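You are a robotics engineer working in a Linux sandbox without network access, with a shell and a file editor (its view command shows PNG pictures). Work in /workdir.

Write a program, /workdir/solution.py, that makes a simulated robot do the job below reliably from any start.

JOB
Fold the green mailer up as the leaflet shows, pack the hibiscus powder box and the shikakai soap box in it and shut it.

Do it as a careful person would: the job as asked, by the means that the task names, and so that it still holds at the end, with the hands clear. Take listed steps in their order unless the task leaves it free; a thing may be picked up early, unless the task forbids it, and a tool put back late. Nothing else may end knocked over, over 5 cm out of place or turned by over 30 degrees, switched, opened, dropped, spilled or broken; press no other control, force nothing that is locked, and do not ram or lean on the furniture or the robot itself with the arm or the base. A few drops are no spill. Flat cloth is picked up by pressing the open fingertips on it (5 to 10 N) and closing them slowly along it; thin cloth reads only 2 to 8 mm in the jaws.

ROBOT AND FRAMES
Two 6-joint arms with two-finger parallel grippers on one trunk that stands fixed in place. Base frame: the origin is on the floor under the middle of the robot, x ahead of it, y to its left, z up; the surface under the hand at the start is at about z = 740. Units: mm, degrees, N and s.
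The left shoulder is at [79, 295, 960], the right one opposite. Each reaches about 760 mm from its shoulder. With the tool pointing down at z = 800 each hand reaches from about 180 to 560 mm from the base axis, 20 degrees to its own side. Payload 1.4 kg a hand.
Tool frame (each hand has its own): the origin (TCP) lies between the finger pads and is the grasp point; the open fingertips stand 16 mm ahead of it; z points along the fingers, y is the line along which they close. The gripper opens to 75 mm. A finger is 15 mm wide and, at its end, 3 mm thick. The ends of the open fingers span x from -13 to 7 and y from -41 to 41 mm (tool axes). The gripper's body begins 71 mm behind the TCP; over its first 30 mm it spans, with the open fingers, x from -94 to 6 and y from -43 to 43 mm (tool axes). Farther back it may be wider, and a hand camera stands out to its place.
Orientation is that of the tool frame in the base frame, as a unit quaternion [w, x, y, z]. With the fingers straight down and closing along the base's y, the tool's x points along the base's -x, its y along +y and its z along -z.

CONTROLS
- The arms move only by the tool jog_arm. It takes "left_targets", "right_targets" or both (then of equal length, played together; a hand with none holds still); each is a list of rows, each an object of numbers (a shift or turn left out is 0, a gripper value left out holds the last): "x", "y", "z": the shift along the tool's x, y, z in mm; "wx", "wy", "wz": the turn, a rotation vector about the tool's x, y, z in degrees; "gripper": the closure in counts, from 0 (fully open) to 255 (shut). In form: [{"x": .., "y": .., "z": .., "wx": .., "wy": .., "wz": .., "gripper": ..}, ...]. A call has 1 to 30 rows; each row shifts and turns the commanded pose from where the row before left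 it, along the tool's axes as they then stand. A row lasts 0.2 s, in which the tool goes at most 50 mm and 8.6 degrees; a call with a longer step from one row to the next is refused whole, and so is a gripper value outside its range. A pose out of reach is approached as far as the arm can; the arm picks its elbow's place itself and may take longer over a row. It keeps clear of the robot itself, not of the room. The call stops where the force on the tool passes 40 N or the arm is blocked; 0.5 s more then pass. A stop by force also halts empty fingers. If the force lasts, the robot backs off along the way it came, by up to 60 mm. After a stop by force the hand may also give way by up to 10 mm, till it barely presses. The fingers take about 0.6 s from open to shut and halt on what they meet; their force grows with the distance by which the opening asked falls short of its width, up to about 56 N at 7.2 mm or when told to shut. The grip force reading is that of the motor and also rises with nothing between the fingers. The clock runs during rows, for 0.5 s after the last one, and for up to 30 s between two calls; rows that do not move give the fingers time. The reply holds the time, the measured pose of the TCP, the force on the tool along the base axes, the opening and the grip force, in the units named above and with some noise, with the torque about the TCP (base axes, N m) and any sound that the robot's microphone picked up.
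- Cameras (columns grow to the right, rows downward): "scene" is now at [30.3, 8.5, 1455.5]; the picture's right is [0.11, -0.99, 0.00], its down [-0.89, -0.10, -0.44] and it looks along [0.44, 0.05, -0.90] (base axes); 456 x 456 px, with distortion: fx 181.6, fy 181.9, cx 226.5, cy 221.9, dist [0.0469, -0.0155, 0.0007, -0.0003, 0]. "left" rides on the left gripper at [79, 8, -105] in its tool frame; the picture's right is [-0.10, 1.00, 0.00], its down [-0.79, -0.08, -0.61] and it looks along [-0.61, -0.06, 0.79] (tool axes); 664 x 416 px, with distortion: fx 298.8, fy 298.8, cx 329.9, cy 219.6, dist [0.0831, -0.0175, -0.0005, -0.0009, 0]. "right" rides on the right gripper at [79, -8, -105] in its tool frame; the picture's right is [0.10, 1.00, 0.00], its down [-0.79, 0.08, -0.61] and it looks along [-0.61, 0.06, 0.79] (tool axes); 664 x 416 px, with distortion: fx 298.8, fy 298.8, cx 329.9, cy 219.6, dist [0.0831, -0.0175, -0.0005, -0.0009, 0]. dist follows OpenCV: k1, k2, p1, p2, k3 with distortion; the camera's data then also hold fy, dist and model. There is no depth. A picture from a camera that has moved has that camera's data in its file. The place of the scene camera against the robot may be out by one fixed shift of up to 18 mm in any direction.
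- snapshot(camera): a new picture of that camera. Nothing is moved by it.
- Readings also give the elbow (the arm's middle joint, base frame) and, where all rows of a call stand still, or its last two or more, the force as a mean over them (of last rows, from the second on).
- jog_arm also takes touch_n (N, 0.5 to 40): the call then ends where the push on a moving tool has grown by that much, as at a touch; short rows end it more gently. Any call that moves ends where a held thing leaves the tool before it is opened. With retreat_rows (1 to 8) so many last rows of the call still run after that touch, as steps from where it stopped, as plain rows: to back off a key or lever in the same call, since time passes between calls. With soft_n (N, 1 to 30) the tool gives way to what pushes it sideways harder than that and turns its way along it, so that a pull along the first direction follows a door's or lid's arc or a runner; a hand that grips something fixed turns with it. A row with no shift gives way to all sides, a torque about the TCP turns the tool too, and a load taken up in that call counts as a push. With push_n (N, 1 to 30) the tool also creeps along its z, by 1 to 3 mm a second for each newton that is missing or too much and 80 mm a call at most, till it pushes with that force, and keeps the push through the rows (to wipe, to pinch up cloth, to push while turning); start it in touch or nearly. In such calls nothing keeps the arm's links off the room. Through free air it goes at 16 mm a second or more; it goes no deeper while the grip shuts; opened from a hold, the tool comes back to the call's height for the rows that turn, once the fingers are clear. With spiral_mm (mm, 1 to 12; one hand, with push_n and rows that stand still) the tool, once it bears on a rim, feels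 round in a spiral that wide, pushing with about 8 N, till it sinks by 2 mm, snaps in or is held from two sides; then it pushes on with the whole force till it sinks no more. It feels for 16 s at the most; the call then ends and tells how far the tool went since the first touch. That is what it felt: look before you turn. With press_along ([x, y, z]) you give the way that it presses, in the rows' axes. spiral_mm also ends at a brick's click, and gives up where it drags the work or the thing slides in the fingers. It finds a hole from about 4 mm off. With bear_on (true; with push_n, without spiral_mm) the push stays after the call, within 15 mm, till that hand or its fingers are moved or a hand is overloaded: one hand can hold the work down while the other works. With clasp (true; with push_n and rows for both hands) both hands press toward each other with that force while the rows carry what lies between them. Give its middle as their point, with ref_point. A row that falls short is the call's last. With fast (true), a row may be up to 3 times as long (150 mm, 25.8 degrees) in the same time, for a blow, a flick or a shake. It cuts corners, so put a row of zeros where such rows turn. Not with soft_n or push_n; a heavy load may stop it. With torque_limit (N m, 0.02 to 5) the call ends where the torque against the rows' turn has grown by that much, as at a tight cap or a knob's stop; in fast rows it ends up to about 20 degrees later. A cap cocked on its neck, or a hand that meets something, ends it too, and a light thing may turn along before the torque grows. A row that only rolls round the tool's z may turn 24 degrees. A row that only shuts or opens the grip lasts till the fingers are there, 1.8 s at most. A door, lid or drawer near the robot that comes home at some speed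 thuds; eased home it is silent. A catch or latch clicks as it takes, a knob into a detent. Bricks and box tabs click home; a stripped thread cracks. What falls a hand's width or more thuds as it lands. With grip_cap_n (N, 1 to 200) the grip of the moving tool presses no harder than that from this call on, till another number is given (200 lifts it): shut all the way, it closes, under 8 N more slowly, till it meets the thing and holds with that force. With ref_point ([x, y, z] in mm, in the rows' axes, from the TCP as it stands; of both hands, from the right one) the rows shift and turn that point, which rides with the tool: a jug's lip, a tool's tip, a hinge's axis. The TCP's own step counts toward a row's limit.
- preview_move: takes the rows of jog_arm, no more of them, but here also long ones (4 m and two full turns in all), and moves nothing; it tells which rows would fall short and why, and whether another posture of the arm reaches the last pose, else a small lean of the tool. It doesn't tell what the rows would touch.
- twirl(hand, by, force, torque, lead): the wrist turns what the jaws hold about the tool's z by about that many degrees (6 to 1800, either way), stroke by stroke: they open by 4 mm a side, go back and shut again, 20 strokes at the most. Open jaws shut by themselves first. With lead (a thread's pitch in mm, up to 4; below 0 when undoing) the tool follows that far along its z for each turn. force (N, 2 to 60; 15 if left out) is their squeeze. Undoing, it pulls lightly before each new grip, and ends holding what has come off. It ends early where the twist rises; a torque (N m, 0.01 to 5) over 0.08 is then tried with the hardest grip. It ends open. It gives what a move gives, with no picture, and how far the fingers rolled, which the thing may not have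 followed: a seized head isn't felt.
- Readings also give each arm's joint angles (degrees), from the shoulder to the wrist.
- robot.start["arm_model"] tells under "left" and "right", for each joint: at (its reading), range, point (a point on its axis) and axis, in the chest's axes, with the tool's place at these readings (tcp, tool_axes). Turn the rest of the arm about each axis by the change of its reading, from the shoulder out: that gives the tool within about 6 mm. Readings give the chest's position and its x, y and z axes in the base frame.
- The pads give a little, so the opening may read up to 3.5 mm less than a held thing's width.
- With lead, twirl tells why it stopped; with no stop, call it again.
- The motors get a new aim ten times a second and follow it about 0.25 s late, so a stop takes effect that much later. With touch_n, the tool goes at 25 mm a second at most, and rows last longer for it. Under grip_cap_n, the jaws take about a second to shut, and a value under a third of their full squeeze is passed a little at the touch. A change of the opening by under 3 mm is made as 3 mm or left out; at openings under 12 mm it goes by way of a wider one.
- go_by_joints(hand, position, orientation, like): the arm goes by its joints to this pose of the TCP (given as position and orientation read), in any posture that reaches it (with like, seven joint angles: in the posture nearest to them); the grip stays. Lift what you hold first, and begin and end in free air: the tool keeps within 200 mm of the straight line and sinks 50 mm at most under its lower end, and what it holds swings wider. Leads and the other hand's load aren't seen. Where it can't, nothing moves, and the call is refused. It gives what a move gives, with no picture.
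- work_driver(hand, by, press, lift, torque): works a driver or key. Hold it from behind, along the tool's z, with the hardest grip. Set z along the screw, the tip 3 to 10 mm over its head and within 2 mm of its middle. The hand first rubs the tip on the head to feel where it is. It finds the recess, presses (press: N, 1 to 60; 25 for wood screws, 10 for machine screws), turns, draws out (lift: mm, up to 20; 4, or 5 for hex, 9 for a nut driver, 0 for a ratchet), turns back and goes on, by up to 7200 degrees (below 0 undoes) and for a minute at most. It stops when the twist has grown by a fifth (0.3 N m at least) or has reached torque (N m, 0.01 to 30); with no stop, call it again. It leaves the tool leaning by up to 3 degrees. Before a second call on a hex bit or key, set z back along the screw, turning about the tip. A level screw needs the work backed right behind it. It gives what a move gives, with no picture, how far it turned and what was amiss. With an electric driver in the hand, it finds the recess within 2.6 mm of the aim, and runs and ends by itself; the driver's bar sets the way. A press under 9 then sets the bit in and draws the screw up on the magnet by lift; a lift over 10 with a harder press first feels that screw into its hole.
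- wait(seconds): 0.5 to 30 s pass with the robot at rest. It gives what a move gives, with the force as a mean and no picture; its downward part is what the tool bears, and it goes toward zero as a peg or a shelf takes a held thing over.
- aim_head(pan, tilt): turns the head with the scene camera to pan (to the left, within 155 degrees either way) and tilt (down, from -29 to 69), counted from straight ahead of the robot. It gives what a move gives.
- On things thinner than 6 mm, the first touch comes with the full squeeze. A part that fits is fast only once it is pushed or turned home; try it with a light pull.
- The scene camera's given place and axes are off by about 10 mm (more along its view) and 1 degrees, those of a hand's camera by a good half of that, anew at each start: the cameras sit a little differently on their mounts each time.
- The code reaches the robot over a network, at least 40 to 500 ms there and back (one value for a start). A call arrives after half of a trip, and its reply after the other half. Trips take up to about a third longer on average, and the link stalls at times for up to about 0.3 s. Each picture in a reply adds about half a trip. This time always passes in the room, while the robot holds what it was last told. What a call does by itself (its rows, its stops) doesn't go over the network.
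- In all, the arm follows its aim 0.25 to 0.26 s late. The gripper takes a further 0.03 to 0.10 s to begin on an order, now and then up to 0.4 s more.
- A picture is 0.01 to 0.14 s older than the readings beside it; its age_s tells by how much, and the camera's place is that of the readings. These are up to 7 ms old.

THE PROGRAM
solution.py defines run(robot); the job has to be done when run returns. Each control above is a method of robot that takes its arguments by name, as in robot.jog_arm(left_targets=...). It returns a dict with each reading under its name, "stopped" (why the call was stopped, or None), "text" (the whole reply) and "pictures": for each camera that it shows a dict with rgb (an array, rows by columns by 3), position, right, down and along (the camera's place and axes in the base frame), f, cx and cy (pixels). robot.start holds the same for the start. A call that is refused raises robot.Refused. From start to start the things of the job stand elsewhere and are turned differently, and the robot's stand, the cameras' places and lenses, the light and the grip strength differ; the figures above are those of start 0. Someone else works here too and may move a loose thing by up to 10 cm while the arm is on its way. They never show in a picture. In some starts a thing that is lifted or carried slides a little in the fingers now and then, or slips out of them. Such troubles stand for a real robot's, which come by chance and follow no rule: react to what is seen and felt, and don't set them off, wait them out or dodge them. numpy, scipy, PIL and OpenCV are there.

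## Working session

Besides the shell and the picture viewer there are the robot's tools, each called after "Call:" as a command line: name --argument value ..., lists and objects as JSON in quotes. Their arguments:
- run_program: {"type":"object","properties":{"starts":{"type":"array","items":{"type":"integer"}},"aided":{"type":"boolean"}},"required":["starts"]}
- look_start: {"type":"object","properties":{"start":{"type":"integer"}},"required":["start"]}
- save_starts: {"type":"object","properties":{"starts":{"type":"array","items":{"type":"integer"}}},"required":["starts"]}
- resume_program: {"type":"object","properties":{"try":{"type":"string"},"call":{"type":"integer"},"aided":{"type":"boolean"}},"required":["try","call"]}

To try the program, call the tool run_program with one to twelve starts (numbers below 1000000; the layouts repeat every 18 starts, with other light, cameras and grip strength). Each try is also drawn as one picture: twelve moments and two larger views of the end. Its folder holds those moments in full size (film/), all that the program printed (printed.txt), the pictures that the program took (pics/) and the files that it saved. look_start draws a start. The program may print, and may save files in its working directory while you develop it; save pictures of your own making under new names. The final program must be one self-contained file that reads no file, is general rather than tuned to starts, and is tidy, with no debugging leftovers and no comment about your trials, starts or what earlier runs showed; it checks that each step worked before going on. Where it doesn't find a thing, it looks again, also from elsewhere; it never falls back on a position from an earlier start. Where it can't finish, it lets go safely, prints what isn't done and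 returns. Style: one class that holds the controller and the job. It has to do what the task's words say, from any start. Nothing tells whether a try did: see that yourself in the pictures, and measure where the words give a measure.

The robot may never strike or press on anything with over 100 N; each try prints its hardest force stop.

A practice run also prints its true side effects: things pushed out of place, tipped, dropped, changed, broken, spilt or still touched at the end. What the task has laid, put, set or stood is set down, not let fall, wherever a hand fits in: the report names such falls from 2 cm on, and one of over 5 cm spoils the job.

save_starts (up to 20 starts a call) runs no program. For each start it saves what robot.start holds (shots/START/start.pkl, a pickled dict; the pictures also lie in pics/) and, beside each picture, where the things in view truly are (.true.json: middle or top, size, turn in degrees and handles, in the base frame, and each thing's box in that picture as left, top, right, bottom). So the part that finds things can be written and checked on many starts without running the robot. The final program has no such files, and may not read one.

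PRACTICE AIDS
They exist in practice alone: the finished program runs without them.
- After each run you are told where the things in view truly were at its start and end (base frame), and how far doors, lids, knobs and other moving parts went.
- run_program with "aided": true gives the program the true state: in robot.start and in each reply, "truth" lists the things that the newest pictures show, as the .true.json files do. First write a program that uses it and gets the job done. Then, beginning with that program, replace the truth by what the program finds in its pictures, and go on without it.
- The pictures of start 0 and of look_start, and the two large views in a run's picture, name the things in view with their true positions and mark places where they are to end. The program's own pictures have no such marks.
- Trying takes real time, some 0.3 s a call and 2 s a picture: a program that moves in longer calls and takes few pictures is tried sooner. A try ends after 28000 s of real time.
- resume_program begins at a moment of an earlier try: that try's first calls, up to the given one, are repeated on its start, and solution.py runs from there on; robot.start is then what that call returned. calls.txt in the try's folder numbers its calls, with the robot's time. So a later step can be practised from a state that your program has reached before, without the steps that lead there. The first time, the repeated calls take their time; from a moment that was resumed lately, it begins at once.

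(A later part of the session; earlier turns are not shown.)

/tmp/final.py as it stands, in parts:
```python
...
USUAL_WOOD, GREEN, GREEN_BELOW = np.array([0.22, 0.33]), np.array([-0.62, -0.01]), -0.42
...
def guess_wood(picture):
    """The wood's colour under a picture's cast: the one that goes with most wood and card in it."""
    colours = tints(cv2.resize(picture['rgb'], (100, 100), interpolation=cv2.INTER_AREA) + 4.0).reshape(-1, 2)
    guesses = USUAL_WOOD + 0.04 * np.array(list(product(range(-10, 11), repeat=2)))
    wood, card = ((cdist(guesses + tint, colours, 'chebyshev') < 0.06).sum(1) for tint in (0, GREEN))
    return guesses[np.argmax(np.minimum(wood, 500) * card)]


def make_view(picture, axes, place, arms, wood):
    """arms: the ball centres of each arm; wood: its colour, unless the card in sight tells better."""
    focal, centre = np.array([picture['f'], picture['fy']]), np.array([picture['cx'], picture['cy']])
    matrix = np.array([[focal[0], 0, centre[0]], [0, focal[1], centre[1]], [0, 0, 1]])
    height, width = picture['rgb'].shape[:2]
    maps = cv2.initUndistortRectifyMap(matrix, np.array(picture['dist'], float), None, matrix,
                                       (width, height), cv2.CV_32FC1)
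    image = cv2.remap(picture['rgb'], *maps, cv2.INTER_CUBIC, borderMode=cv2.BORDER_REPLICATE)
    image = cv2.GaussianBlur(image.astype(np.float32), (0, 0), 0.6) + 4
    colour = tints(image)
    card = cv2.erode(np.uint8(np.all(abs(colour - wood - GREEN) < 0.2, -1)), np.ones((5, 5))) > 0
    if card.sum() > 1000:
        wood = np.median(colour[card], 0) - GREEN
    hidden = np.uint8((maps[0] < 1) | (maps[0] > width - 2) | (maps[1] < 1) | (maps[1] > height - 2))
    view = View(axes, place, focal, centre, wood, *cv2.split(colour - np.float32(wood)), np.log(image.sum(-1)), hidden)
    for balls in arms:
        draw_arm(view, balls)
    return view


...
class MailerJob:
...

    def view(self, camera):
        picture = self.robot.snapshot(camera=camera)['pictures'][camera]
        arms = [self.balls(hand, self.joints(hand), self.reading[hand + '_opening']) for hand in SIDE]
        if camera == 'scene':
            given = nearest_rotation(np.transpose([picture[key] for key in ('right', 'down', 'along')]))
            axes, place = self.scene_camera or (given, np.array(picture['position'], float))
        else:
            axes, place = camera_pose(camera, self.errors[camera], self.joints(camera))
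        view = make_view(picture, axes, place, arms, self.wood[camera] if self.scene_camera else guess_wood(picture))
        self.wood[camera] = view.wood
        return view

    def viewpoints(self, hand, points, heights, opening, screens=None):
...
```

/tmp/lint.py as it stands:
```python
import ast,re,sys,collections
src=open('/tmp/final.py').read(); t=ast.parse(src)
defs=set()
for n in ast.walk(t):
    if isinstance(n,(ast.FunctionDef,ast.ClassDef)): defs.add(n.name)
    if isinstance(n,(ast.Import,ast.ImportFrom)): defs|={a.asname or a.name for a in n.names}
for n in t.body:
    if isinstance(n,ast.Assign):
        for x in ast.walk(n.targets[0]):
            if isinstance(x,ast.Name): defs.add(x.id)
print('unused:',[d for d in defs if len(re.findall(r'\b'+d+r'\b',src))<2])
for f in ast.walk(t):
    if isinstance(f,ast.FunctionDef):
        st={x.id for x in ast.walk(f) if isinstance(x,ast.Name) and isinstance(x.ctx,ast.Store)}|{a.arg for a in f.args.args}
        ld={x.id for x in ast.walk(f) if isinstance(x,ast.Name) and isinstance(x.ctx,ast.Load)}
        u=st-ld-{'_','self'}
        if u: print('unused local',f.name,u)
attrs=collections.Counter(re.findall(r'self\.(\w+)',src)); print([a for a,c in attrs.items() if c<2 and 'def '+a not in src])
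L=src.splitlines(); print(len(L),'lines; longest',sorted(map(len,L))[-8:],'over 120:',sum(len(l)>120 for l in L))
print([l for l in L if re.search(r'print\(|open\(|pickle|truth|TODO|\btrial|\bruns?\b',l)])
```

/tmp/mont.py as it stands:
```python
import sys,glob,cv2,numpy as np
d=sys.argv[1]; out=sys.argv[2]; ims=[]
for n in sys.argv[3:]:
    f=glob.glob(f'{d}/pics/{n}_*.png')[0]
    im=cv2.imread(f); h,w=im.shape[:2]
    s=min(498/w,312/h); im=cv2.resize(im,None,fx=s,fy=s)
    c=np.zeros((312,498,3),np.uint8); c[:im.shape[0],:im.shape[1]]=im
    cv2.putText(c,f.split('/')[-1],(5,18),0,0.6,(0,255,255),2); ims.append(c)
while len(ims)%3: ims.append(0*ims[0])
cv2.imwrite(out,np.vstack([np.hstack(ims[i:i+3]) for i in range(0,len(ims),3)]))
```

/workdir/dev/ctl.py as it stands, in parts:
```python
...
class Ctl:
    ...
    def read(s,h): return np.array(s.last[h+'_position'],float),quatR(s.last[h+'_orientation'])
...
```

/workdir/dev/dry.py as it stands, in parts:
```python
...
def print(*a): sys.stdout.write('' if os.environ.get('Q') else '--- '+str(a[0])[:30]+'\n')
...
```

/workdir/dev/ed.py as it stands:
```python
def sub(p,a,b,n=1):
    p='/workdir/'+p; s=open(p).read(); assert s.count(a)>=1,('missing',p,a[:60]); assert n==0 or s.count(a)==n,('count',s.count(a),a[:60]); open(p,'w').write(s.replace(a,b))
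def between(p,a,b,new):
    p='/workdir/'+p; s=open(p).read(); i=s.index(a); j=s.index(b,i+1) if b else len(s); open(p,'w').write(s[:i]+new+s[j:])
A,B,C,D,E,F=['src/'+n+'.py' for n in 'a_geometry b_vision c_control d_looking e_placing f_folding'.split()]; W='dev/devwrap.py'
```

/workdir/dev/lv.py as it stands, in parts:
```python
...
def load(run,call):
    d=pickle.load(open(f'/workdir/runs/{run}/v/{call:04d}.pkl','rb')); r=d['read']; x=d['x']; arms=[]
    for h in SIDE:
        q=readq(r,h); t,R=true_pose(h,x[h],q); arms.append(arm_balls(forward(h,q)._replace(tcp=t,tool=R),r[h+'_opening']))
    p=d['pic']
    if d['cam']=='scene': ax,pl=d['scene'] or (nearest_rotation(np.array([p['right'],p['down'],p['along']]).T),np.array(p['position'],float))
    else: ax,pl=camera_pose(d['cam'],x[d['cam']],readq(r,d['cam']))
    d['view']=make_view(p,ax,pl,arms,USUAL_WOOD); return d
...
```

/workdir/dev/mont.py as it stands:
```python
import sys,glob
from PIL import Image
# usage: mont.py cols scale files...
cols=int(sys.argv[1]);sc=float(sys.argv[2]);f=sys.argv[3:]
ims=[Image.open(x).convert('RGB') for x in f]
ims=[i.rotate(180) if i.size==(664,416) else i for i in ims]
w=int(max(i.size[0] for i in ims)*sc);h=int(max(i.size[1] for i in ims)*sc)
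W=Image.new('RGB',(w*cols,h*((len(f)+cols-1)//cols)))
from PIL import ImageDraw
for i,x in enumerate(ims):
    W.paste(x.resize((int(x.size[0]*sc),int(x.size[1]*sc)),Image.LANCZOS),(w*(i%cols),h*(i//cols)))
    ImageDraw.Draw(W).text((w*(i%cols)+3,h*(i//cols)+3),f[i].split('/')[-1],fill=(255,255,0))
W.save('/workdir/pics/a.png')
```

```bash
cd /workdir; cat > /tmp/wood.py <<'E'
import sys,glob,json,os
exec(open('/workdir/dev/off.py').read())
d=sys.argv[1]; cam=sys.argv[2]
fs=sorted(glob.glob(f'{d}/pics/*_{cam}.png'),key=lambda f:int(os.path.basename(f).split('_')[0]))
wood=None; out=[]
for i,f in enumerate(fs):
    p=json.load(open(f[:-3]+'json')); p['rgb']=cv2.imread(f)[...,::-1].copy()
    g=guess_wood(p)
    v=make_view(p,np.eye(3),np.zeros(3),[],g if i<12 else wood); wood=v.wood
    out.append(f"{os.path.basename(f).split('_')[0]}:{wood[0]:.2f},{wood[1]:.2f}|{g[0]:.2f},{g[1]:.2f}")
print('  '.join(out))
E
python3 /tmp/wood.py runs/112_start1025 left; echo; python3 /tmp/wood.py runs/112_start1025 right
```

```text
000:0.26,0.35|0.26,0.37  008:0.27,0.34|0.30,0.33  011:0.25,0.35|0.26,0.33  013:0.27,0.34|0.30,0.37  016:0.26,0.34|0.30,0.37  018:0.27,0.34|0.30,0.37  021:0.26,0.34|0.30,0.37  023:0.26,0.34|0.30,0.37  026:0.26,0.35|0.30,0.37  130:0.25,0.34|0.26,0.37  161:0.25,0.35|0.26,0.37  166:0.27,0.41|0.30,0.37  172:0.27,0.35|0.30,0.37  188:0.25,0.47|0.26,0.45  192:0.25,0.47|-0.18,-0.07  215:0.26,0.35|0.30,0.37  260:0.26,0.36|0.26,0.37  276:0.26,0.36|0.26,0.37  317:0.27,0.36|0.26,0.37  331:0.25,0.36|0.26,0.37  344:0.26,0.37|0.26,0.37  346:0.26,0.37|0.26,0.37  369:0.26,0.36|0.26,0.37  383:0.26,0.36|0.26,0.37  460:0.26,0.38|0.26,0.37  474:0.26,0.36|0.26,0.37  489:0.26,0.37|0.26,0.37  491:0.27,0.38|0.26,0.37  505:0.26,0.38|0.26,0.37  507:0.27,0.37|0.26,0.37  522:0.26,0.38|0.26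,0.37  524:0.26,0.37|0.26,0.37  550:0.25,0.38|0.26,0.41  565:0.26,0.37|0.26,0.41  571:0.42,0.31|0.38,0.33  574:0.55,0.25|0.30,0.41  598:0.72,0.09|0.26,0.41  605:0.70,0.09|0.26,0.37  612:0.72,0.11|0.30,0.41  616:0.72,0.07|-0.18,-0.07  620:0.72,0.12|0.30,0.41  628:0.74,0.10|0.30,0.37  650:0.72,0.08|0.26,0.41  657:0.71,0.07|0.30,0.37  664:0.71,0.10|0.30,0.41  715:0.70,0.06|0.30,0.41  722:0.72,0.08|0.26,0.41  729:0.70,0.10|0.30,0.41  745:0.70,0.08|0.30,0.41  747:0.72,0.10|0.30,0.37  749:0.71,0.09|0.26,0.41  751:0.72,0.11|0.30,0.37  753:0.70,0.09|0.30,0.37  755:0.70,0.08|0.30,0.37  762:0.72,0.09|0.26,0.41  769:0.72,0.11|0.30,0.41  785:0.72,0.09|0.30,0.37  787:0.71,0.08|0.26,0.41  789:0.71,0.09|0.30,0.41  791:0.73,0.10|0.30,0.37  793:0.70,0.09|0.30,0.37  795:0.73,0.10|0.30,0.41  802:0.72,0.09|0.30,0.37  809:0.71,0.08|0.26,0.41  823:0.71,0.08|0.30,0.37  830:0.71,0.08|0.26,0.41  837:0.71,0.09|0.26,0.45  851:0.71,0.09|0.30,0.41  853:0.71,0.08|0.30,0.37  855:0.70,0.08|0.26,0.41  857:0.71,0.08|0.30,0.41  859:0.70,0.09|0.30,0.37  861:0.72,0.09|0.26,0.41  868:0.71,0.07|0.26,0.41  875:0.71,0.07|0.30,0.37  891:0.71,0.08|0.30,0.37  893:0.71,0.09|0.26,0.41  895:0.70,0.12|0.30,0.37  897:0.72,0.10|0.30,0.37  899:0.71,0.08|0.26,0.41  901:0.69,0.08|0.30,0.37  908:0.70,0.07|0.30,0.41  915:0.71,0.08|0.30,0.41  932:0.73,0.11|0.26,0.41  939:0.63,0.07|0.30,0.37  954:0.70,0.07|0.30,0.37  956:0.71,0.08|0.30,0.37  958:0.69,0.08|0.30,0.41  960:0.70,0.07|0.26,0.37  962:0.72,0.10|0.30,0.37  964:0.71,0.09|0.22,0.41  971:0.71,0.08|0.26,0.41  978:0.71,0.07|0.30,0.37  992:0.71,0.08|0.30,0.37  994:0.67,0.08|0.30,0.37  996:0.71,0.07|0.30,0.37  998:0.71,0.09|0.26,0.37  1000:0.72,0.12|0.30,0.37  1002:0.72,0.10|0.26,0.41  1009:0.70,0.07|0.26,0.41  1016:0.72,0.09|0.30,0.37  1031:0.70,0.06|0.26,0.41  1038:0.70,0.08|0.26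,0.41  1053:0.71,0.08|0.30,0.37  1055:0.70,0.09|0.30,0.37  1057:0.73,0.11|0.30,0.37  1059:0.71,0.08|0.30,0.37  1061:0.70,0.07|0.26,0.37  1063:0.73,0.11|0.26,0.37  1070:0.71,0.07|0.26,0.41  1077:0.70,0.08|0.30,0.37  1093:0.71,0.08|0.30,0.37  1095:0.71,0.08|0.26,0.37  1097:0.63,0.05|0.30,0.37  1099:0.71,0.08|0.26,0.41  1101:0.69,0.06|0.30,0.37  1103:0.72,0.09|0.30,0.37  1110:0.70,0.07|0.30,0.37  1117:0.72,0.08|0.26,0.37

000:0.20,0.31|0.22,0.33  030:0.20,0.31|0.22,0.33  033:0.21,0.31|0.22,0.33  035:0.19,0.32|0.22,0.33  038:0.20,0.31|0.22,0.33  040:0.20,0.31|0.22,0.33  043:0.20,0.31|0.22,0.33  045:0.20,0.31|0.22,0.33  047:0.20,0.31|0.22,0.33  089:0.19,0.31|0.22,0.33  091:0.19,0.31|0.22,0.33  108:0.19,0.31|0.22,0.33  110:0.19,0.31|0.22,0.33  132:0.19,0.31|0.22,0.33  137:0.19,0.31|0.22,0.33  139:0.19,0.32|0.22,0.33  156:0.19,0.31|0.22,0.33  159:0.19,0.31|0.18,0.33  163:0.18,0.31|0.18,0.33  217:0.19,0.32|0.22,0.33  228:0.19,0.32|0.22,0.33  230:0.19,0.32|0.22,0.33  262:0.18,0.33|0.18,0.33  278:0.18,0.32|0.18,0.37  291:0.19,0.32|0.22,0.33  293:0.17,0.33|0.18,0.37  319:0.17,0.33|0.18,0.37  333:0.18,0.33|0.18,0.33  371:0.19,0.32|0.18,0.33  385:0.18,0.33|0.18,0.33  398:0.18,0.33|0.18,0.33  400:0.17,0.33|0.18,0.33  415:0.19,0.33|0.18,0.33  417:0.18,0.33|0.18,0.33  434:0.18,0.34|0.18,0.37  437:0.17,0.34|0.18,0.33  462:0.18,0.34|0.18,0.37  476:0.19,0.34|0.18,0.37  552:0.19,0.33|0.18,0.37  567:0.17,0.35|0.18,0.37  600:0.20,0.35|0.18,0.37  607:0.20,0.33|0.18,0.33  624:0.18,0.34|0.18,0.37  652:0.20,0.34|0.18,0.37  659:0.20,0.34|0.18,0.37  666:0.20,0.42|0.22,0.37  680:0.20,0.33|0.18,0.37  682:0.21,0.33|0.22,0.33  694:0.20,0.35|0.22,0.37  696:0.20,0.42|0.22,0.37  717:0.20,0.34|0.18,0.37  724:0.17,0.38|0.18,0.37  731:0.20,0.34|0.18,0.37  764:0.21,0.34|0.18,0.33  771:0.20,0.35|0.18,0.37  804:0.20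,0.35|0.22,0.37  811:0.19,0.36|0.18,0.37  825:0.21,0.36|0.22,0.37  832:0.17,0.37|0.18,0.37  839:0.20,0.34|0.22,0.37  870:0.20,0.34|0.22,0.37  877:0.18,0.35|0.18,0.37  910:0.21,0.34|0.18,0.37  917:0.19,0.35|0.18,0.37  934:0.21,0.34|0.22,0.37  941:0.19,0.35|0.22,0.37  973:0.20,0.33|0.22,0.33  980:0.18,0.35|0.18,0.37  1012:0.20,0.34|0.18,0.37  1018:0.21,0.35|0.18,0.37  1033:0.20,0.34|0.22,0.33  1040:0.18,0.33|0.18,0.33  1073:0.19,0.35|0.18,0.37  1079:0.20,0.34|0.22,0.37  1112:0.20,0.33|0.18,0.33  1119:0.17,0.34|0.18,0.37
```

```bash
cd /workdir; python3 /tmp/mont.py runs/112_start1025 /tmp/m.png 571 574 598 188 192 616
cat > /tmp/wood2.py <<'E'
import sys,glob,json,os
exec(open('/workdir/dev/off.py').read())
from multiprocessing import Pool
def one(a):
    d,cam=a
    fs=sorted(glob.glob(f'{d}/pics/*_{cam}.png'),key=lambda f:int(os.path.basename(f).split('_')[0]))[1:]
    wood=None; W=[]
    n=3 if cam=='scene' else 8
    for i,f in enumerate(fs):
        p=json.load(open(f[:-3]+'json')); p['rgb']=cv2.imread(f)[...,::-1].copy()
        v=make_view(p,np.eye(3),np.zeros(3),[],guess_wood(p) if i<n else wood); wood=v.wood; W.append(wood)
    W=np.array(W); ref=np.median(W[:n],0); D=W-ref
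    r=lambda a:' '.join(f'{x:5.2f}' for x in a)
    return f"{os.path.basename(d)} {cam:5s} n={len(W):3d} ref {r(ref)} cal-spread {r(abs(D[:n]).max(0))} red[min p5 p50 p95 max] {r(np.percentile(D[:,0],[0,5,50,95,100]))} yel {r(np.percentile(D[:,1],[0,5,50,95,100]))}"
with Pool(4) as p:
    for l in p.map(one,[(d,c) for d in sorted(glob.glob('runs/112_*')) for c in('left','right','scene')]): print(l)
E
nproc; time python3 /tmp/wood2.py
```

```text
2
112_start1014 left  n= 59 ref  0.18  0.30 cal-spread  0.01  0.01 red[min p5 p50 p95 max] -0.07 -0.05 -0.01  0.00  0.02 yel -0.01 -0.00  0.03  0.07  0.09
112_start1014 right n= 53 ref  0.19  0.33 cal-spread  0.01  0.00 red[min p5 p50 p95 max] -0.03 -0.01 -0.00  0.01  0.01 yel -0.00 -0.00  0.01  0.04  0.06
112_start1014 scene n= 61 ref  0.16  0.30 cal-spread  0.00  0.00 red[min p5 p50 p95 max] -0.02 -0.02 -0.00  0.01  0.01 yel -0.00 -0.00  0.01  0.04  0.04
112_start1015 left  n= 50 ref  0.20  0.31 cal-spread  0.01  0.00 red[min p5 p50 p95 max] -0.07 -0.02 -0.01  0.01  0.02 yel -0.00 -0.00  0.01  0.05  0.06
112_start1015 right n= 67 ref  0.14  0.32 cal-spread  0.02  0.01 red[min p5 p50 p95 max] -0.07 -0.03 -0.01  0.02  0.04 yel -0.01 -0.00  0.01  0.07  0.10
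112_start1015 scene n=101 ref  0.16  0.35 cal-spread  0.00  0.00 red[min p5 p50 p95 max] -0.05 -0.02 -0.00  0.00  0.01 yel -0.00 -0.00  0.00  0.06  0.10
112_start1016 left  n= 63 ref  0.22  0.38 cal-spread  0.01  0.01 red[min p5 p50 p95 max] -0.05 -0.04 -0.01  0.01  0.02 yel -0.01 -0.00  0.03  0.08  0.10
112_start1016 right n= 46 ref  0.20  0.36 cal-spread  0.02  0.01 red[min p5 p50 p95 max] -0.08 -0.02 -0.00  0.02  0.04 yel -0.01 -0.00  0.02  0.04  0.06
112_start1016 scene n= 69 ref  0.18  0.37 cal-spread  0.00  0.00 red[min p5 p50 p95 max] -0.03 -0.03 -0.00  0.01  0.03 yel -0.01 -0.00  0.01  0.06  0.06
112_start1017 left  n= 54 ref  0.20  0.27 cal-spread  0.02  0.01 red[min p5 p50 p95 max] -0.07 -0.02 -0.00  0.02  0.05 yel -0.01 -0.00  0.03  0.11  0.14
112_start1017 right n= 57 ref  0.17  0.24 cal-spread  0.01  0.01 red[min p5 p50 p95 max] -0.03 -0.03 -0.00  0.02  0.03 yel -0.01 -0.00  0.02  0.07  0.10
112_start1017 scene n= 54 ref  0.20  0.27 cal-spread  0.00  0.00 red[min p5 p50 p95 max] -0.01 -0.01  0.00  0.03  0.04 yel -0.01 -0.00  0.02  0.04  0.05
112_start1018 left  n= 56 ref  0.21  0.26 cal-spread  0.01  0.01 red[min p5 p50 p95 max] -0.06 -0.03 -0.01  0.01  0.01 yel -0.01 -0.00  0.03  0.08  0.12
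112_start1018 right n= 56 ref  0.22  0.27 cal-spread  0.02  0.00 red[min p5 p50 p95 max] -0.06 -0.04 -0.01  0.02  0.04 yel -0.00 -0.00  0.01  0.06  0.08
112_start1018 scene n= 49 ref  0.23  0.28 cal-spread  0.00  0.00 red[min p5 p50 p95 max] -0.03 -0.03 -0.00  0.00  0.01 yel -0.01 -0.01  0.02  0.06  0.06
112_start1019 left  n= 55 ref  0.26  0.30 cal-spread  0.01  0.01 red[min p5 p50 p95 max] -0.07 -0.05 -0.02  0.01  0.03 yel -0.01 -0.00  0.02  0.10  0.11
112_start1019 right n= 61 ref  0.19  0.29 cal-spread  0.01  0.00 red[min p5 p50 p95 max] -0.07 -0.02  0.00  0.02  0.14 yel -0.03 -0.01  0.01  0.07  0.11
112_start1019 scene n= 84 ref  0.20  0.28 cal-spread  0.00  0.00 red[min p5 p50 p95 max] -0.03 -0.02  0.00  0.01  0.02 yel -0.02 -0.00  0.01  0.03  0.04
112_start1020 left  n= 62 ref  0.18  0.27 cal-spread  0.01  0.00 red[min p5 p50 p95 max] -0.06 -0.02 -0.01  0.00  0.02 yel -0.00 -0.00  0.02  0.06  0.08
112_start1020 right n= 58 ref  0.18  0.28 cal-spread  0.01  0.00 red[min p5 p50 p95 max] -0.08 -0.02 -0.00  0.01  0.03 yel -0.00 -0.00  0.01  0.08  0.09
112_start1020 scene n= 64 ref  0.21  0.30 cal-spread  0.00  0.00 red[min p5 p50 p95 max] -0.05 -0.02 -0.00  0.01  0.01 yel -0.00 -0.00  0.01  0.04  0.05
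112_start1021 left  n= 59 ref  0.25  0.35 cal-spread  0.02  0.01 red[min p5 p50 p95 max] -0.05 -0.02 -0.00  0.03  0.04 yel -0.01 -0.00  0.02  0.06  0.08
112_start1021 right n= 51 ref  0.22  0.33 cal-spread  0.01  0.01 red[min p5 p50 p95 max] -0.06 -0.02 -0.00  0.02  0.03 yel -0.01 -0.00  0.01  0.04  0.06
112_start1021 scene n= 55 ref  0.24  0.36 cal-spread  0.00  0.00 red[min p5 p50 p95 max] -0.01 -0.01  0.00  0.02  0.03 yel -0.00 -0.00  0.02  0.05  0.05
112_start1022 left  n= 62 ref  0.20  0.28 cal-spread  0.02  0.01 red[min p5 p50 p95 max] -0.03 -0.02 -0.00  0.02  0.03 yel -0.01 -0.01  0.02  0.06  0.09
112_start1022 right n= 58 ref  0.19  0.27 cal-spread  0.01  0.01 red[min p5 p50 p95 max] -0.06 -0.02 -0.01  0.01  0.02 yel -0.01 -0.00  0.01  0.03  0.05
112_start1022 scene n= 54 ref  0.18  0.26 cal-spread  0.00  0.00 red[min p5 p50 p95 max] -0.03 -0.02 -0.00  0.01  0.02 yel -0.01 -0.00  0.01  0.04  0.05
112_start1023 left  n= 66 ref  0.24  0.34 cal-spread  0.01  0.00 red[min p5 p50 p95 max] -0.04 -0.03 -0.01  0.01  0.05 yel -0.00 -0.00  0.02  0.09  0.12
112_start1023 right n= 51 ref  0.19  0.31 cal-spread  0.00  0.00 red[min p5 p50 p95 max] -0.06 -0.01 -0.00  0.03  0.13 yel -0.01 -0.00  0.01  0.04  0.06
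112_start1023 scene n= 70 ref  0.24  0.34 cal-spread  0.00  0.00 red[min p5 p50 p95 max] -0.02 -0.02 -0.00  0.00  0.01 yel -0.00  0.00  0.01  0.06  0.07
112_start1024 left  n= 67 ref  0.26  0.35 cal-spread  0.01  0.00 red[min p5 p50 p95 max] -0.04 -0.02 -0.01  0.01  0.02 yel -0.01 -0.00  0.01  0.06  0.09
112_start1024 right n= 59 ref  0.24  0.33 cal-spread  0.01  0.01 red[min p5 p50 p95 max] -0.08 -0.03 -0.01  0.00  0.01 yel -0.01 -0.00  0.01  0.07  0.09
112_start1024 scene n= 68 ref  0.30  0.36 cal-spread  0.00  0.00 red[min p5 p50 p95 max] -0.04 -0.04 -0.00  0.00  0.00 yel -0.00 -0.00  0.01  0.07  0.08
112_start1025 left  n=118 ref  0.26  0.34 cal-spread  0.01  0.01 red[min p5 p50 p95 max] -0.01 -0.01  0.44  0.46  0.48 yel -0.29 -0.28 -0.25  0.03  0.12
112_start1025 right n= 75 ref  0.20  0.31 cal-spread  0.01  0.00 red[min p5 p50 p95 max] -0.03 -0.03 -0.01  0.01  0.02 yel -0.00 -0.00  0.02  0.05  0.10
112_start1025 scene n= 83 ref  0.20  0.31 cal-spread  0.00  0.00 red[min p5 p50 p95 max] -0.03 -0.02 -0.00  0.01  0.01 yel -0.01 -0.00  0.03  0.05  0.06
real	0m47.527s
user	1m26.692s
sys	0m5.391s
```

View /tmp/m.png

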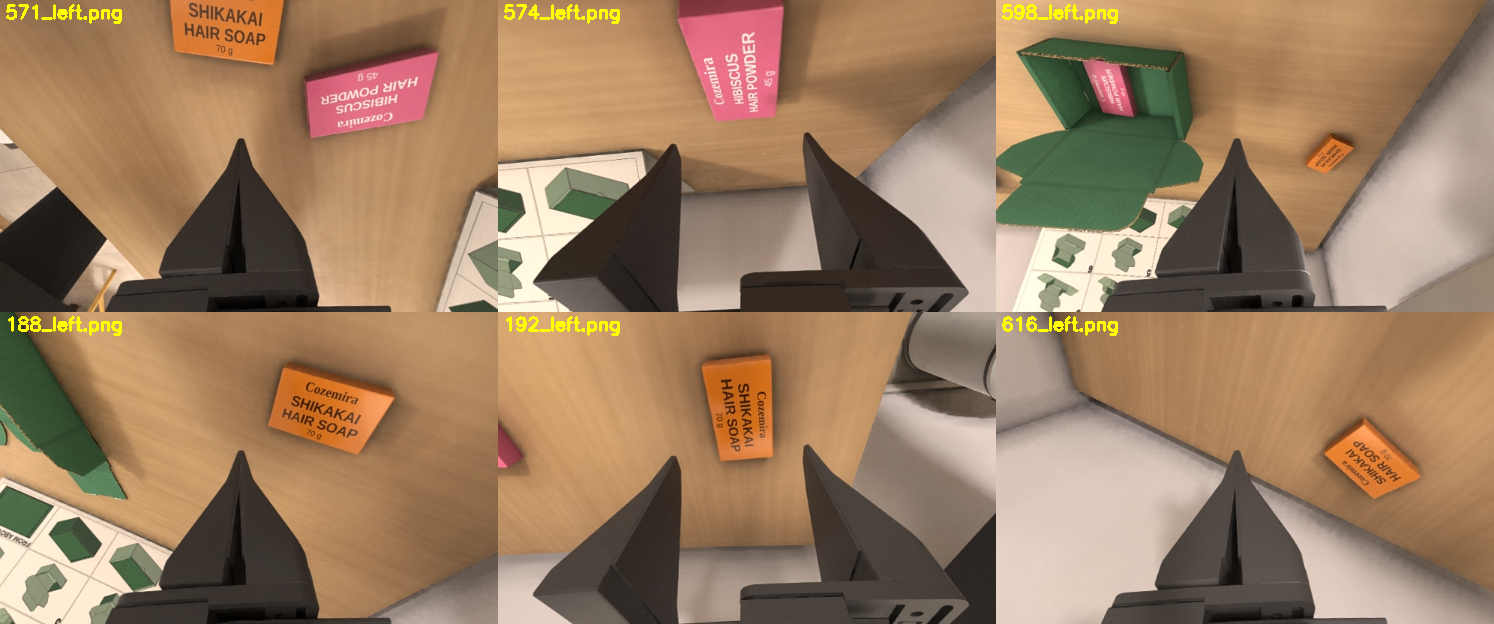

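```bash
cd /workdir; cat > /tmp/e.py <<'E'
exec(open('/workdir/dev/ed.py').read())
sub(D,"""        view = make_view(picture, axes, place, arms, self.wood[camera] if self.scene_camera else guess_wood(picture))
        self.wood[camera] = view.wood
        return view
""","""        if self.scene_camera:
            return make_view(picture, axes, place, arms, np.median(self.wood[camera], 0))
        view = make_view(picture, axes, place, arms, guess_wood(picture))
        self.wood.setdefault(camera, []).append(view.wood)
        return view
""")
sub(D,"""    def view(self, camera):
""","""    def view(self, camera):
        \"\"\"Takes a picture; a camera's colour cast is learnt till it is calibrated, and then kept.\"\"\"
""")
sub(B,'''"""arms: the ball centres of each arm; wood: its colour, unless the card in sight tells better."""''','''"""arms: the ball centres of each arm; wood: its colour, which the card in sight may correct a little."""''')
sub(B,"""        wood = np.median(colour[card], 0) - GREEN
""","""        wood = wood + np.clip(np.median(colour[card], 0) - GREEN - wood, -0.1, [0.05, 0.12])
""")
E
python3 /tmp/e.py; grep -n "wood" dev/devwrap.py | head; cat src/[a-g]_*.py > /tmp/final.py; python3 /tmp/lint.py; for d in runs/112_*; do echo $d $(wc -l < $d/calls.txt) $(tail -1 $d/calls.txt); done
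```

```text
unused: ['__init__', 'run']
[]
2558 lines; longest [119, 119, 119, 119, 119, 119, 120, 120] over 120: 0
['    """Marks what an arm hides: its parts are the hulls of runs of its balls."""', "            print(f'Not finished ({trouble}):', '; '.join(stage.title for stage in left))", 'def run(robot):']
runs/112_start1014 906 906 2076.2 s go_by_joints
runs/112_start1015 1137 1137 2416.5 s go_by_joints
runs/112_start1016 903 903 2283.6 s go_by_joints
runs/112_start1017 860 860 1991.8 s go_by_joints
runs/112_start1018 794 794 1834.4 s go_by_joints
runs/112_start1019 1024 1024 2286.7 s go_by_joints
runs/112_start1020 974 974 2318.3 s go_by_joints
runs/112_start1021 850 850 2192.6 s go_by_joints
runs/112_start1022 852 852 2202.3 s go_by_joints
runs/112_start1023 986 986 2355.2 s go_by_joints
runs/112_start1024 978 978 2311.7 s go_by_joints
runs/112_start1025 1082 1082 2497.7 s go_by_joints
```

View /workdir/runs/112_start1015/film.png

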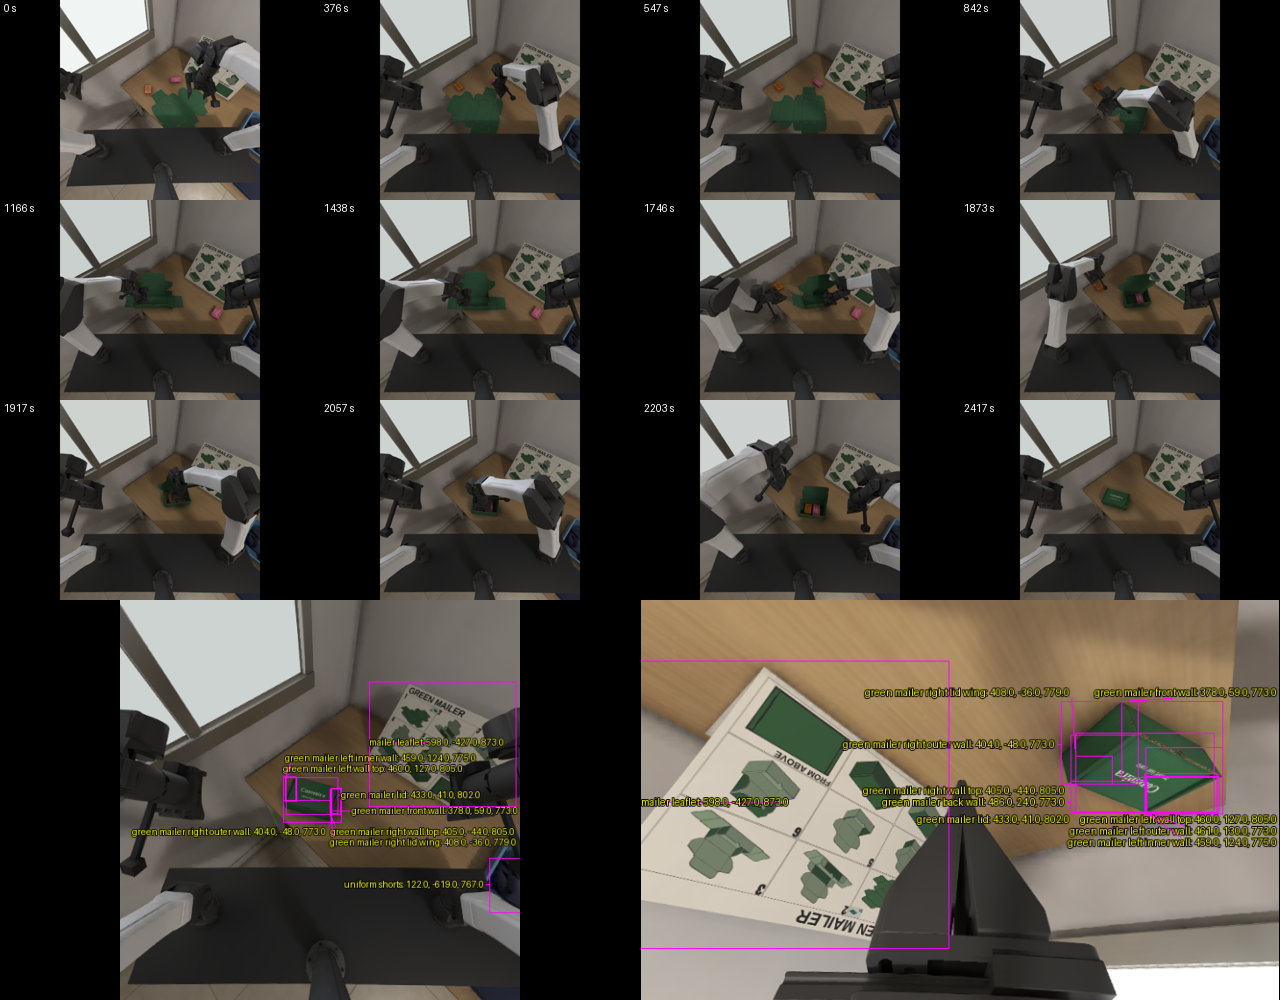

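```bash
cd /workdir; cat > /tmp/wood3.py <<'E'
import sys,glob,json,os
exec(open('/workdir/dev/off.py').read())
from multiprocessing import Pool
def one(a):
    d,cam=a
    fs=sorted(glob.glob(f'{d}/pics/*_{cam}.png'),key=lambda f:int(os.path.basename(f).split('_')[0]))[1:]
    n=2 if cam=='scene' else 5; out=[]
    for f in fs[:n]:
        p=json.load(open(f[:-3]+'json')); p['rgb']=cv2.imread(f)[...,::-1].copy()
        g=guess_wood(p); v=make_view(p,np.eye(3),np.zeros(3),[],g); out.append(v.wood-g)
    return out
ds=sorted(glob.glob('runs/1[01]?_*'))
ds=[d for d in ds if glob.glob(d+'/pics/008*')]
with Pool(2) as p: R=p.map(one,[(d,c) for d in ds for c in('left','right','scene')])
D=np.array([x for r in R for x in r]); np.set_printoptions(precision=3)
print(len(ds),len(D),np.percentile(D,[0,1,5,50,95,99,100],axis=0).T)
E
time python3 /tmp/wood3.py; cat src/[a-g]_*.py > solution.py; df -h /workdir | tail -1
```

```text
58 696 [[-0.044 -0.04  -0.037 -0.019  0.001  0.008  0.029]
 [-0.04  -0.039 -0.036 -0.012  0.021  0.03   0.042]]
/dev/vda        252G   34G   48G  42% /
real	0m24.664s
user	0m40.935s
sys	0m6.034s
```

Call:
run_program --starts '[1026,1027,1028,1029,1030,1031,1032,1033,1034,1035,1036,1037]' --aided false

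```text
start 1026: the program ran to its end; ended at 2135 s after 824 calls; force stops 0; side effects: none; picture: runs/113_start1026/film.png
truly, at the start (base frame, mm): green mailer middle [368.0, -145.0, 741.0], turned -59.0 degrees; hibiscus powder box middle [463.0, 191.0, 749.0], turned -136.0 degrees; green mailer inside top [371.0, -143.0, 743.0], turned -59.0 degrees; shikakai soap box middle [360.0, 300.0, 749.0], turned -36.0 degrees; green mailer left outer wall middle [304.0, -38.0, 741.0], turned to -0.0 degrees (shut 90.0, open 0.0); green mailer left front ear middle [235.0, -91.0, 741.0], turned to -0.0 degrees (shut 90.0, open 0.0); green mailer front wall middle [292.0, -190.0, 741.0], turned to 0.0 degrees (shut 90.0, open 0.0); green mailer left wall top middle [286.0, -8.0, 741.0], turned to 0.0 degrees (shut 90.0, open 0.0); green mailer left back ear middle [384.0, -2.0, 741.0], turned to 0.0 degrees (shut 90.0, open 0.0); green mailer back wall middle [444.0, -101.0, 741.0], turned to -0.0 degrees (shut 90.0, open 0.0); green mailer left inner wall middle [269.0, 22.0, 741.0], turned to 0.0 degrees (shut 90.0, open 0.0); green mailer right outer wall middle [431.0, -253.0, 741.0], turned to -0.0 degrees (shut 90.0, open 0.0); green mailer right front ear middle [352.0, -288.0, 741.0], turned to -0.0 degrees (shut 90.0, open 0.0); green mailer left lid wing middle [465.0, 34.0, 741.0], turned to 0.0 degrees (shut 90.0, open 0.0); green mailer lid middle [518.0, -57.0, 741.0], turned to -0.0 degrees (shut 90.0, open 0.0); green mailer right back ear middle [501.0, -200.0, 741.0], turned to 0.0 degrees (shut 90.0, open 0.0)
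truly, at the end (base frame, mm): green mailer left wall top middle [416.0, 69.0, 805.0], turned to 80.7 degrees (shut 90.0, open 0.0); green mailer left outer wall middle [415.0, 73.0, 773.0], turned to 89.6 degrees (shut 90.0, open 0.0); green mailer right front ear middle [446.0, -111.0, 772.0], turned to 89.5 degrees (shut 90.0, open 0.0); green mailer right wall top middle [476.0, -101.0, 805.0], turned to 79.6 degrees (shut 90.0, open 0.0); green mailer left inner wall middle [418.0, 66.0, 775.0], turned to 98.6 degrees (shut 90.0, open 0.0); green mailer left lid wing middle [421.0, 61.0, 779.0], turned to 93.4 degrees (shut 90.0, open 0.0); green mailer front wall middle [393.0, -35.0, 773.0], turned to 89.3 degrees (shut 90.0, open 0.0); green mailer tuck flap middle [396.0, -34.0, 772.0], turned to 88.2 degrees (shut 90.0, open 0.0); green mailer right outer wall middle [477.0, -104.0, 773.0], turned to 89.6 degrees (shut 90.0, open 0.0); green mailer right lid wing middle [474.0, -92.0, 779.0], turned to 92.6 degrees (shut 90.0, open 0.0); green mailer right inner wall middle [475.0, -97.0, 775.0], turned to 99.6 degrees (shut 90.0, open 0.0); green mailer lid middle [447.0, -15.0, 802.0], turned to 91.3 degrees (shut 90.0, open 0.0); folded uniform shorts middle [328.0, -617.0, 763.0], turned -90.0 degrees; folded uniform shorts middle [316.0, -626.0, 747.0], turned -91.0 degrees
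truly, parts that move: green mailer left outer wall turns from 90 (shut) to 0 (open) degrees: -0 at the start, -0.1 to 90.4 on the way, 89.6 at the end; green mailer left front ear turns from 90 (shut) to 0 (open) degrees: -0 at the start, -20.2 to 156.1 on the way, 89.5 at the end; green mailer front wall turns from 90 (shut) to 0 (open) degrees: 0 at the start, 0 to 145.3 on the way, 89.3 at the end; green mailer left wall top turns from 90 (shut) to 0 (open) degrees: 0 at the start, -2.8 to 99.2 on the way, 80.7 at the end; green mailer left back ear turns from 90 (shut) to 0 (open) degrees: 0 at the start, -21.2 to 146.6 on the way, 89.5 at the end; green mailer back wall turns from 90 (shut) to 0 (open) degrees: -0 at the start, -0.1 to 92.4 on the way, 91.1 at the end; green mailer left inner wall turns from 90 (shut) to 0 (open) degrees: 0 at the start, 0 to 111 on the way, 98.6 at the end; green mailer right outer wall turns from 90 (shut) to 0 (open) degrees: -0 at the start, -0.1 to 90.5 on the way, 89.6 at the end

start 1027: the program ran to its end; ended at 2262 s after 856 calls; force stops 0; side effects: none; picture: runs/113_start1027/film.png
truly, at the start (base frame, mm): green mailer middle [467.0, -44.0, 741.0], turned -109.0 degrees; hibiscus powder box middle [455.0, 336.0, 749.0], turned -143.0 degrees; green mailer inside top [471.0, -45.0, 743.0], turned -109.0 degrees; shikakai soap box middle [368.0, 225.0, 749.0], turned -47.0 degrees; green mailer right front ear middle [347.0, -124.0, 741.0], turned to -0.0 degrees (shut 90.0, open 0.0); green mailer front wall middle [384.0, -15.0, 741.0], turned to 0.0 degrees (shut 90.0, open 0.0); green mailer right outer wall middle [426.0, -162.0, 741.0], turned to -0.0 degrees (shut 90.0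, open 0.0); green mailer right wall top middle [414.0, -195.0, 741.0], turned to 0.0 degrees (shut 90.0, open 0.0); green mailer right inner wall middle [403.0, -227.0, 741.0], turned to 0.0 degrees (shut 90.0, open 0.0); green mailer left front ear middle [423.0, 93.0, 741.0], turned to -0.0 degrees (shut 90.0, open 0.0); green mailer right back ear middle [511.0, -181.0, 741.0], turned to 0.0 degrees (shut 90.0, open 0.0); green mailer back wall middle [550.0, -73.0, 741.0], turned to -0.0 degrees (shut 90.0, open 0.0); green mailer left inner wall middle [531.0, 139.0, 741.0], turned to 0.0 degrees (shut 90.0, open 0.0); green mailer left wall top middle [520.0, 107.0, 741.0], turned to 0.0 degrees (shut 90.0, open 0.0); green mailer left outer wall middle [508.0, 74.0, 741.0], turned to -0.0 degrees (shut 90.0, open 0.0); green mailer left back ear middle [587.0, 36.0, 741.0], turned to 0.0 degrees (shut 90.0, open 0.0)
truly, at the end (base frame, mm): green mailer right wall top middle [426.0, -65.0, 805.0], turned to 80.8 degrees (shut 90.0, open 0.0); green mailer left front ear middle [452.0, 116.0, 772.0], turned to 89.5 degrees (shut 90.0, open 0.0); green mailer left wall top middle [482.0, 106.0, 805.0], turned to 81.9 degrees (shut 90.0, open 0.0); green mailer right outer wall middle [425.0, -68.0, 773.0], turned to 89.6 degrees (shut 90.0, open 0.0); green mailer right inner wall middle [428.0, -62.0, 775.0], turned to 98.5 degrees (shut 90.0, open 0.0); green mailer right lid wing middle [430.0, -57.0, 779.0], turned to 91.9 degrees (shut 90.0, open 0.0); green mailer front wall middle [400.0, 38.0, 773.0], turned to 89.2 degrees (shut 90.0, open 0.0); green mailer tuck flap middle [403.0, 37.0, 772.0], turned to 88.4 degrees (shut 90.0, open 0.0); green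 mailer left lid wing middle [481.0, 98.0, 779.0], turned to 91.0 degrees (shut 90.0, open 0.0); green mailer left outer wall middle [483.0, 110.0, 773.0], turned to 89.6 degrees (shut 90.0, open 0.0); green mailer left inner wall middle [481.0, 103.0, 774.0], turned to 97.4 degrees (shut 90.0, open 0.0); green mailer lid middle [455.0, 21.0, 802.0], turned to 91.2 degrees (shut 90.0, open 0.0); folded uniform shorts middle [428.0, -567.0, 763.0], turned -90.0 degrees; folded uniform shorts middle [416.0, -577.0, 747.0], turned -91.0 degrees
truly, parts that move: green mailer right front ear turns from 90 (shut) to 0 (open) degrees: -0 at the start, -25.5 to 159.8 on the way, 89.5 at the end; green mailer front wall turns from 90 (shut) to 0 (open) degrees: 0 at the start, 0 to 147.1 on the way, 89.2 at the end; green mailer right outer wall turns from 90 (shut) to 0 (open) degrees: -0 at the start, -0.1 to 90.5 on the way, 89.6 at the end; green mailer right wall top turns from 90 (shut) to 0 (open) degrees: 0 at the start, -2.3 to 98.5 on the way, 80.8 at the end; green mailer right inner wall turns from 90 (shut) to 0 (open) degrees: 0 at the start, -0.1 to 111.5 on the way, 98.5 at the end; green mailer left front ear turns from 90 (shut) to 0 (open) degrees: -0 at the start, -25.5 to 163.4 on the way, 89.5 at the end; green mailer right back ear turns from 90 (shut) to 0 (open) degrees: 0 at the start, -17.3 to 144.7 on the way, 89.5 at the end; green mailer back wall turns from 90 (shut) to 0 (open) degrees: -0 at the start, -0.1 to 92.4 on the way, 91.2 at the end

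start 1028: the program ran to its end; ended at 2222 s after 849 calls; force stops 0; side effects: none; picture: runs/113_start1028/film.png
truly, at the start (base frame, mm): green mailer middle [307.0, -14.0, 741.0], turned -108.0 degrees; hibiscus powder box middle [332.0, 311.0, 749.0], turned -19.0 degrees; green mailer inside top [311.0, -16.0, 743.0], turned -108.0 degrees; shikakai soap box middle [278.0, 212.0, 749.0], turned -140.0 degrees; green mailer front wall middle [224.0, 12.0, 741.0], turned to 0.0 degrees (shut 90.0, open 0.0); green mailer left inner wall middle [367.0, 170.0, 741.0], turned to 0.0 degrees (shut 90.0, open 0.0); green mailer right front ear middle [190.0, -97.0, 741.0], turned to -0.0 degrees (shut 90.0, open 0.0); green mailer back wall middle [391.0, -41.0, 741.0], turned to -0.0 degrees (shut 90.0, open 0.0); green mailer left front ear middle [260.0, 122.0, 741.0], turned to -0.0 degrees (shut 90.0, open 0.0); green mailer right outer wall middle [269.0, -133.0, 741.0], turned to -0.0 degrees (shut 90.0, open 0.0); green mailer left outer wall middle [345.0, 105.0, 741.0], turned to -0.0 degrees (shut 90.0, open 0.0); green mailer left wall top middle [356.0, 138.0, 741.0], turned to 0.0 degrees (shut 90.0, open 0.0); green mailer right wall top middle [258.0, -167.0, 741.0], turned to 0.0 degrees (shut 90.0, open 0.0); green mailer right back ear middle [355.0, -150.0, 741.0], turned to 0.0 degrees (shut 90.0, open 0.0); green mailer left back ear middle [425.0, 69.0, 741.0], turned to 0.0 degrees (shut 90.0, open 0.0); green mailer right inner wall middle [248.0, -199.0, 741.0], turned to 0.0 degrees (shut 90.0, open 0.0)
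truly, at the end (base frame, mm): green mailer right front ear middle [463.0, -156.0, 772.0], turned to 89.5 degrees (shut 90.0, open 0.0); green mailer right wall top middle [493.0, -146.0, 805.0], turned to 80.7 degrees (shut 90.0, open 0.0); green mailer front wall middle [410.0, -79.0, 773.0], turned to 89.2 degrees (shut 90.0, open 0.0); green mailer tuck flap middle [413.0, -78.0, 772.0], turned to 88.3 degrees (shut 90.0, open 0.0); green mailer right lid wing middle [491.0, -137.0, 779.0], turned to 93.8 degrees (shut 90.0, open 0.0); green mailer right inner wall middle [492.0, -142.0, 775.0], turned to 98.6 degrees (shut 90.0, open 0.0); green mailer right outer wall middle [494.0, -149.0, 773.0], turned to 89.6 degrees (shut 90.0, open 0.0); green mailer lid middle [464.0, -61.0, 802.0], turned to 91.3 degrees (shut 90.0, open 0.0); green mailer left wall top middle [435.0, 25.0, 805.0], turned to 79.9 degrees (shut 90.0, open 0.0); green mailer left outer wall middle [434.0, 28.0, 773.0], turned to 89.6 degrees (shut 90.0, open 0.0); green mailer left inner wall middle [436.0, 21.0, 775.0], turned to 99.3 degrees (shut 90.0, open 0.0); green mailer left lid wing middle [439.0, 16.0, 779.0], turned to 93.9 degrees (shut 90.0, open 0.0); folded uniform shorts middle [328.0, -617.0, 763.0], turned -90.0 degrees; folded uniform shorts middle [316.0, -626.0, 747.0], turned -91.0 degrees
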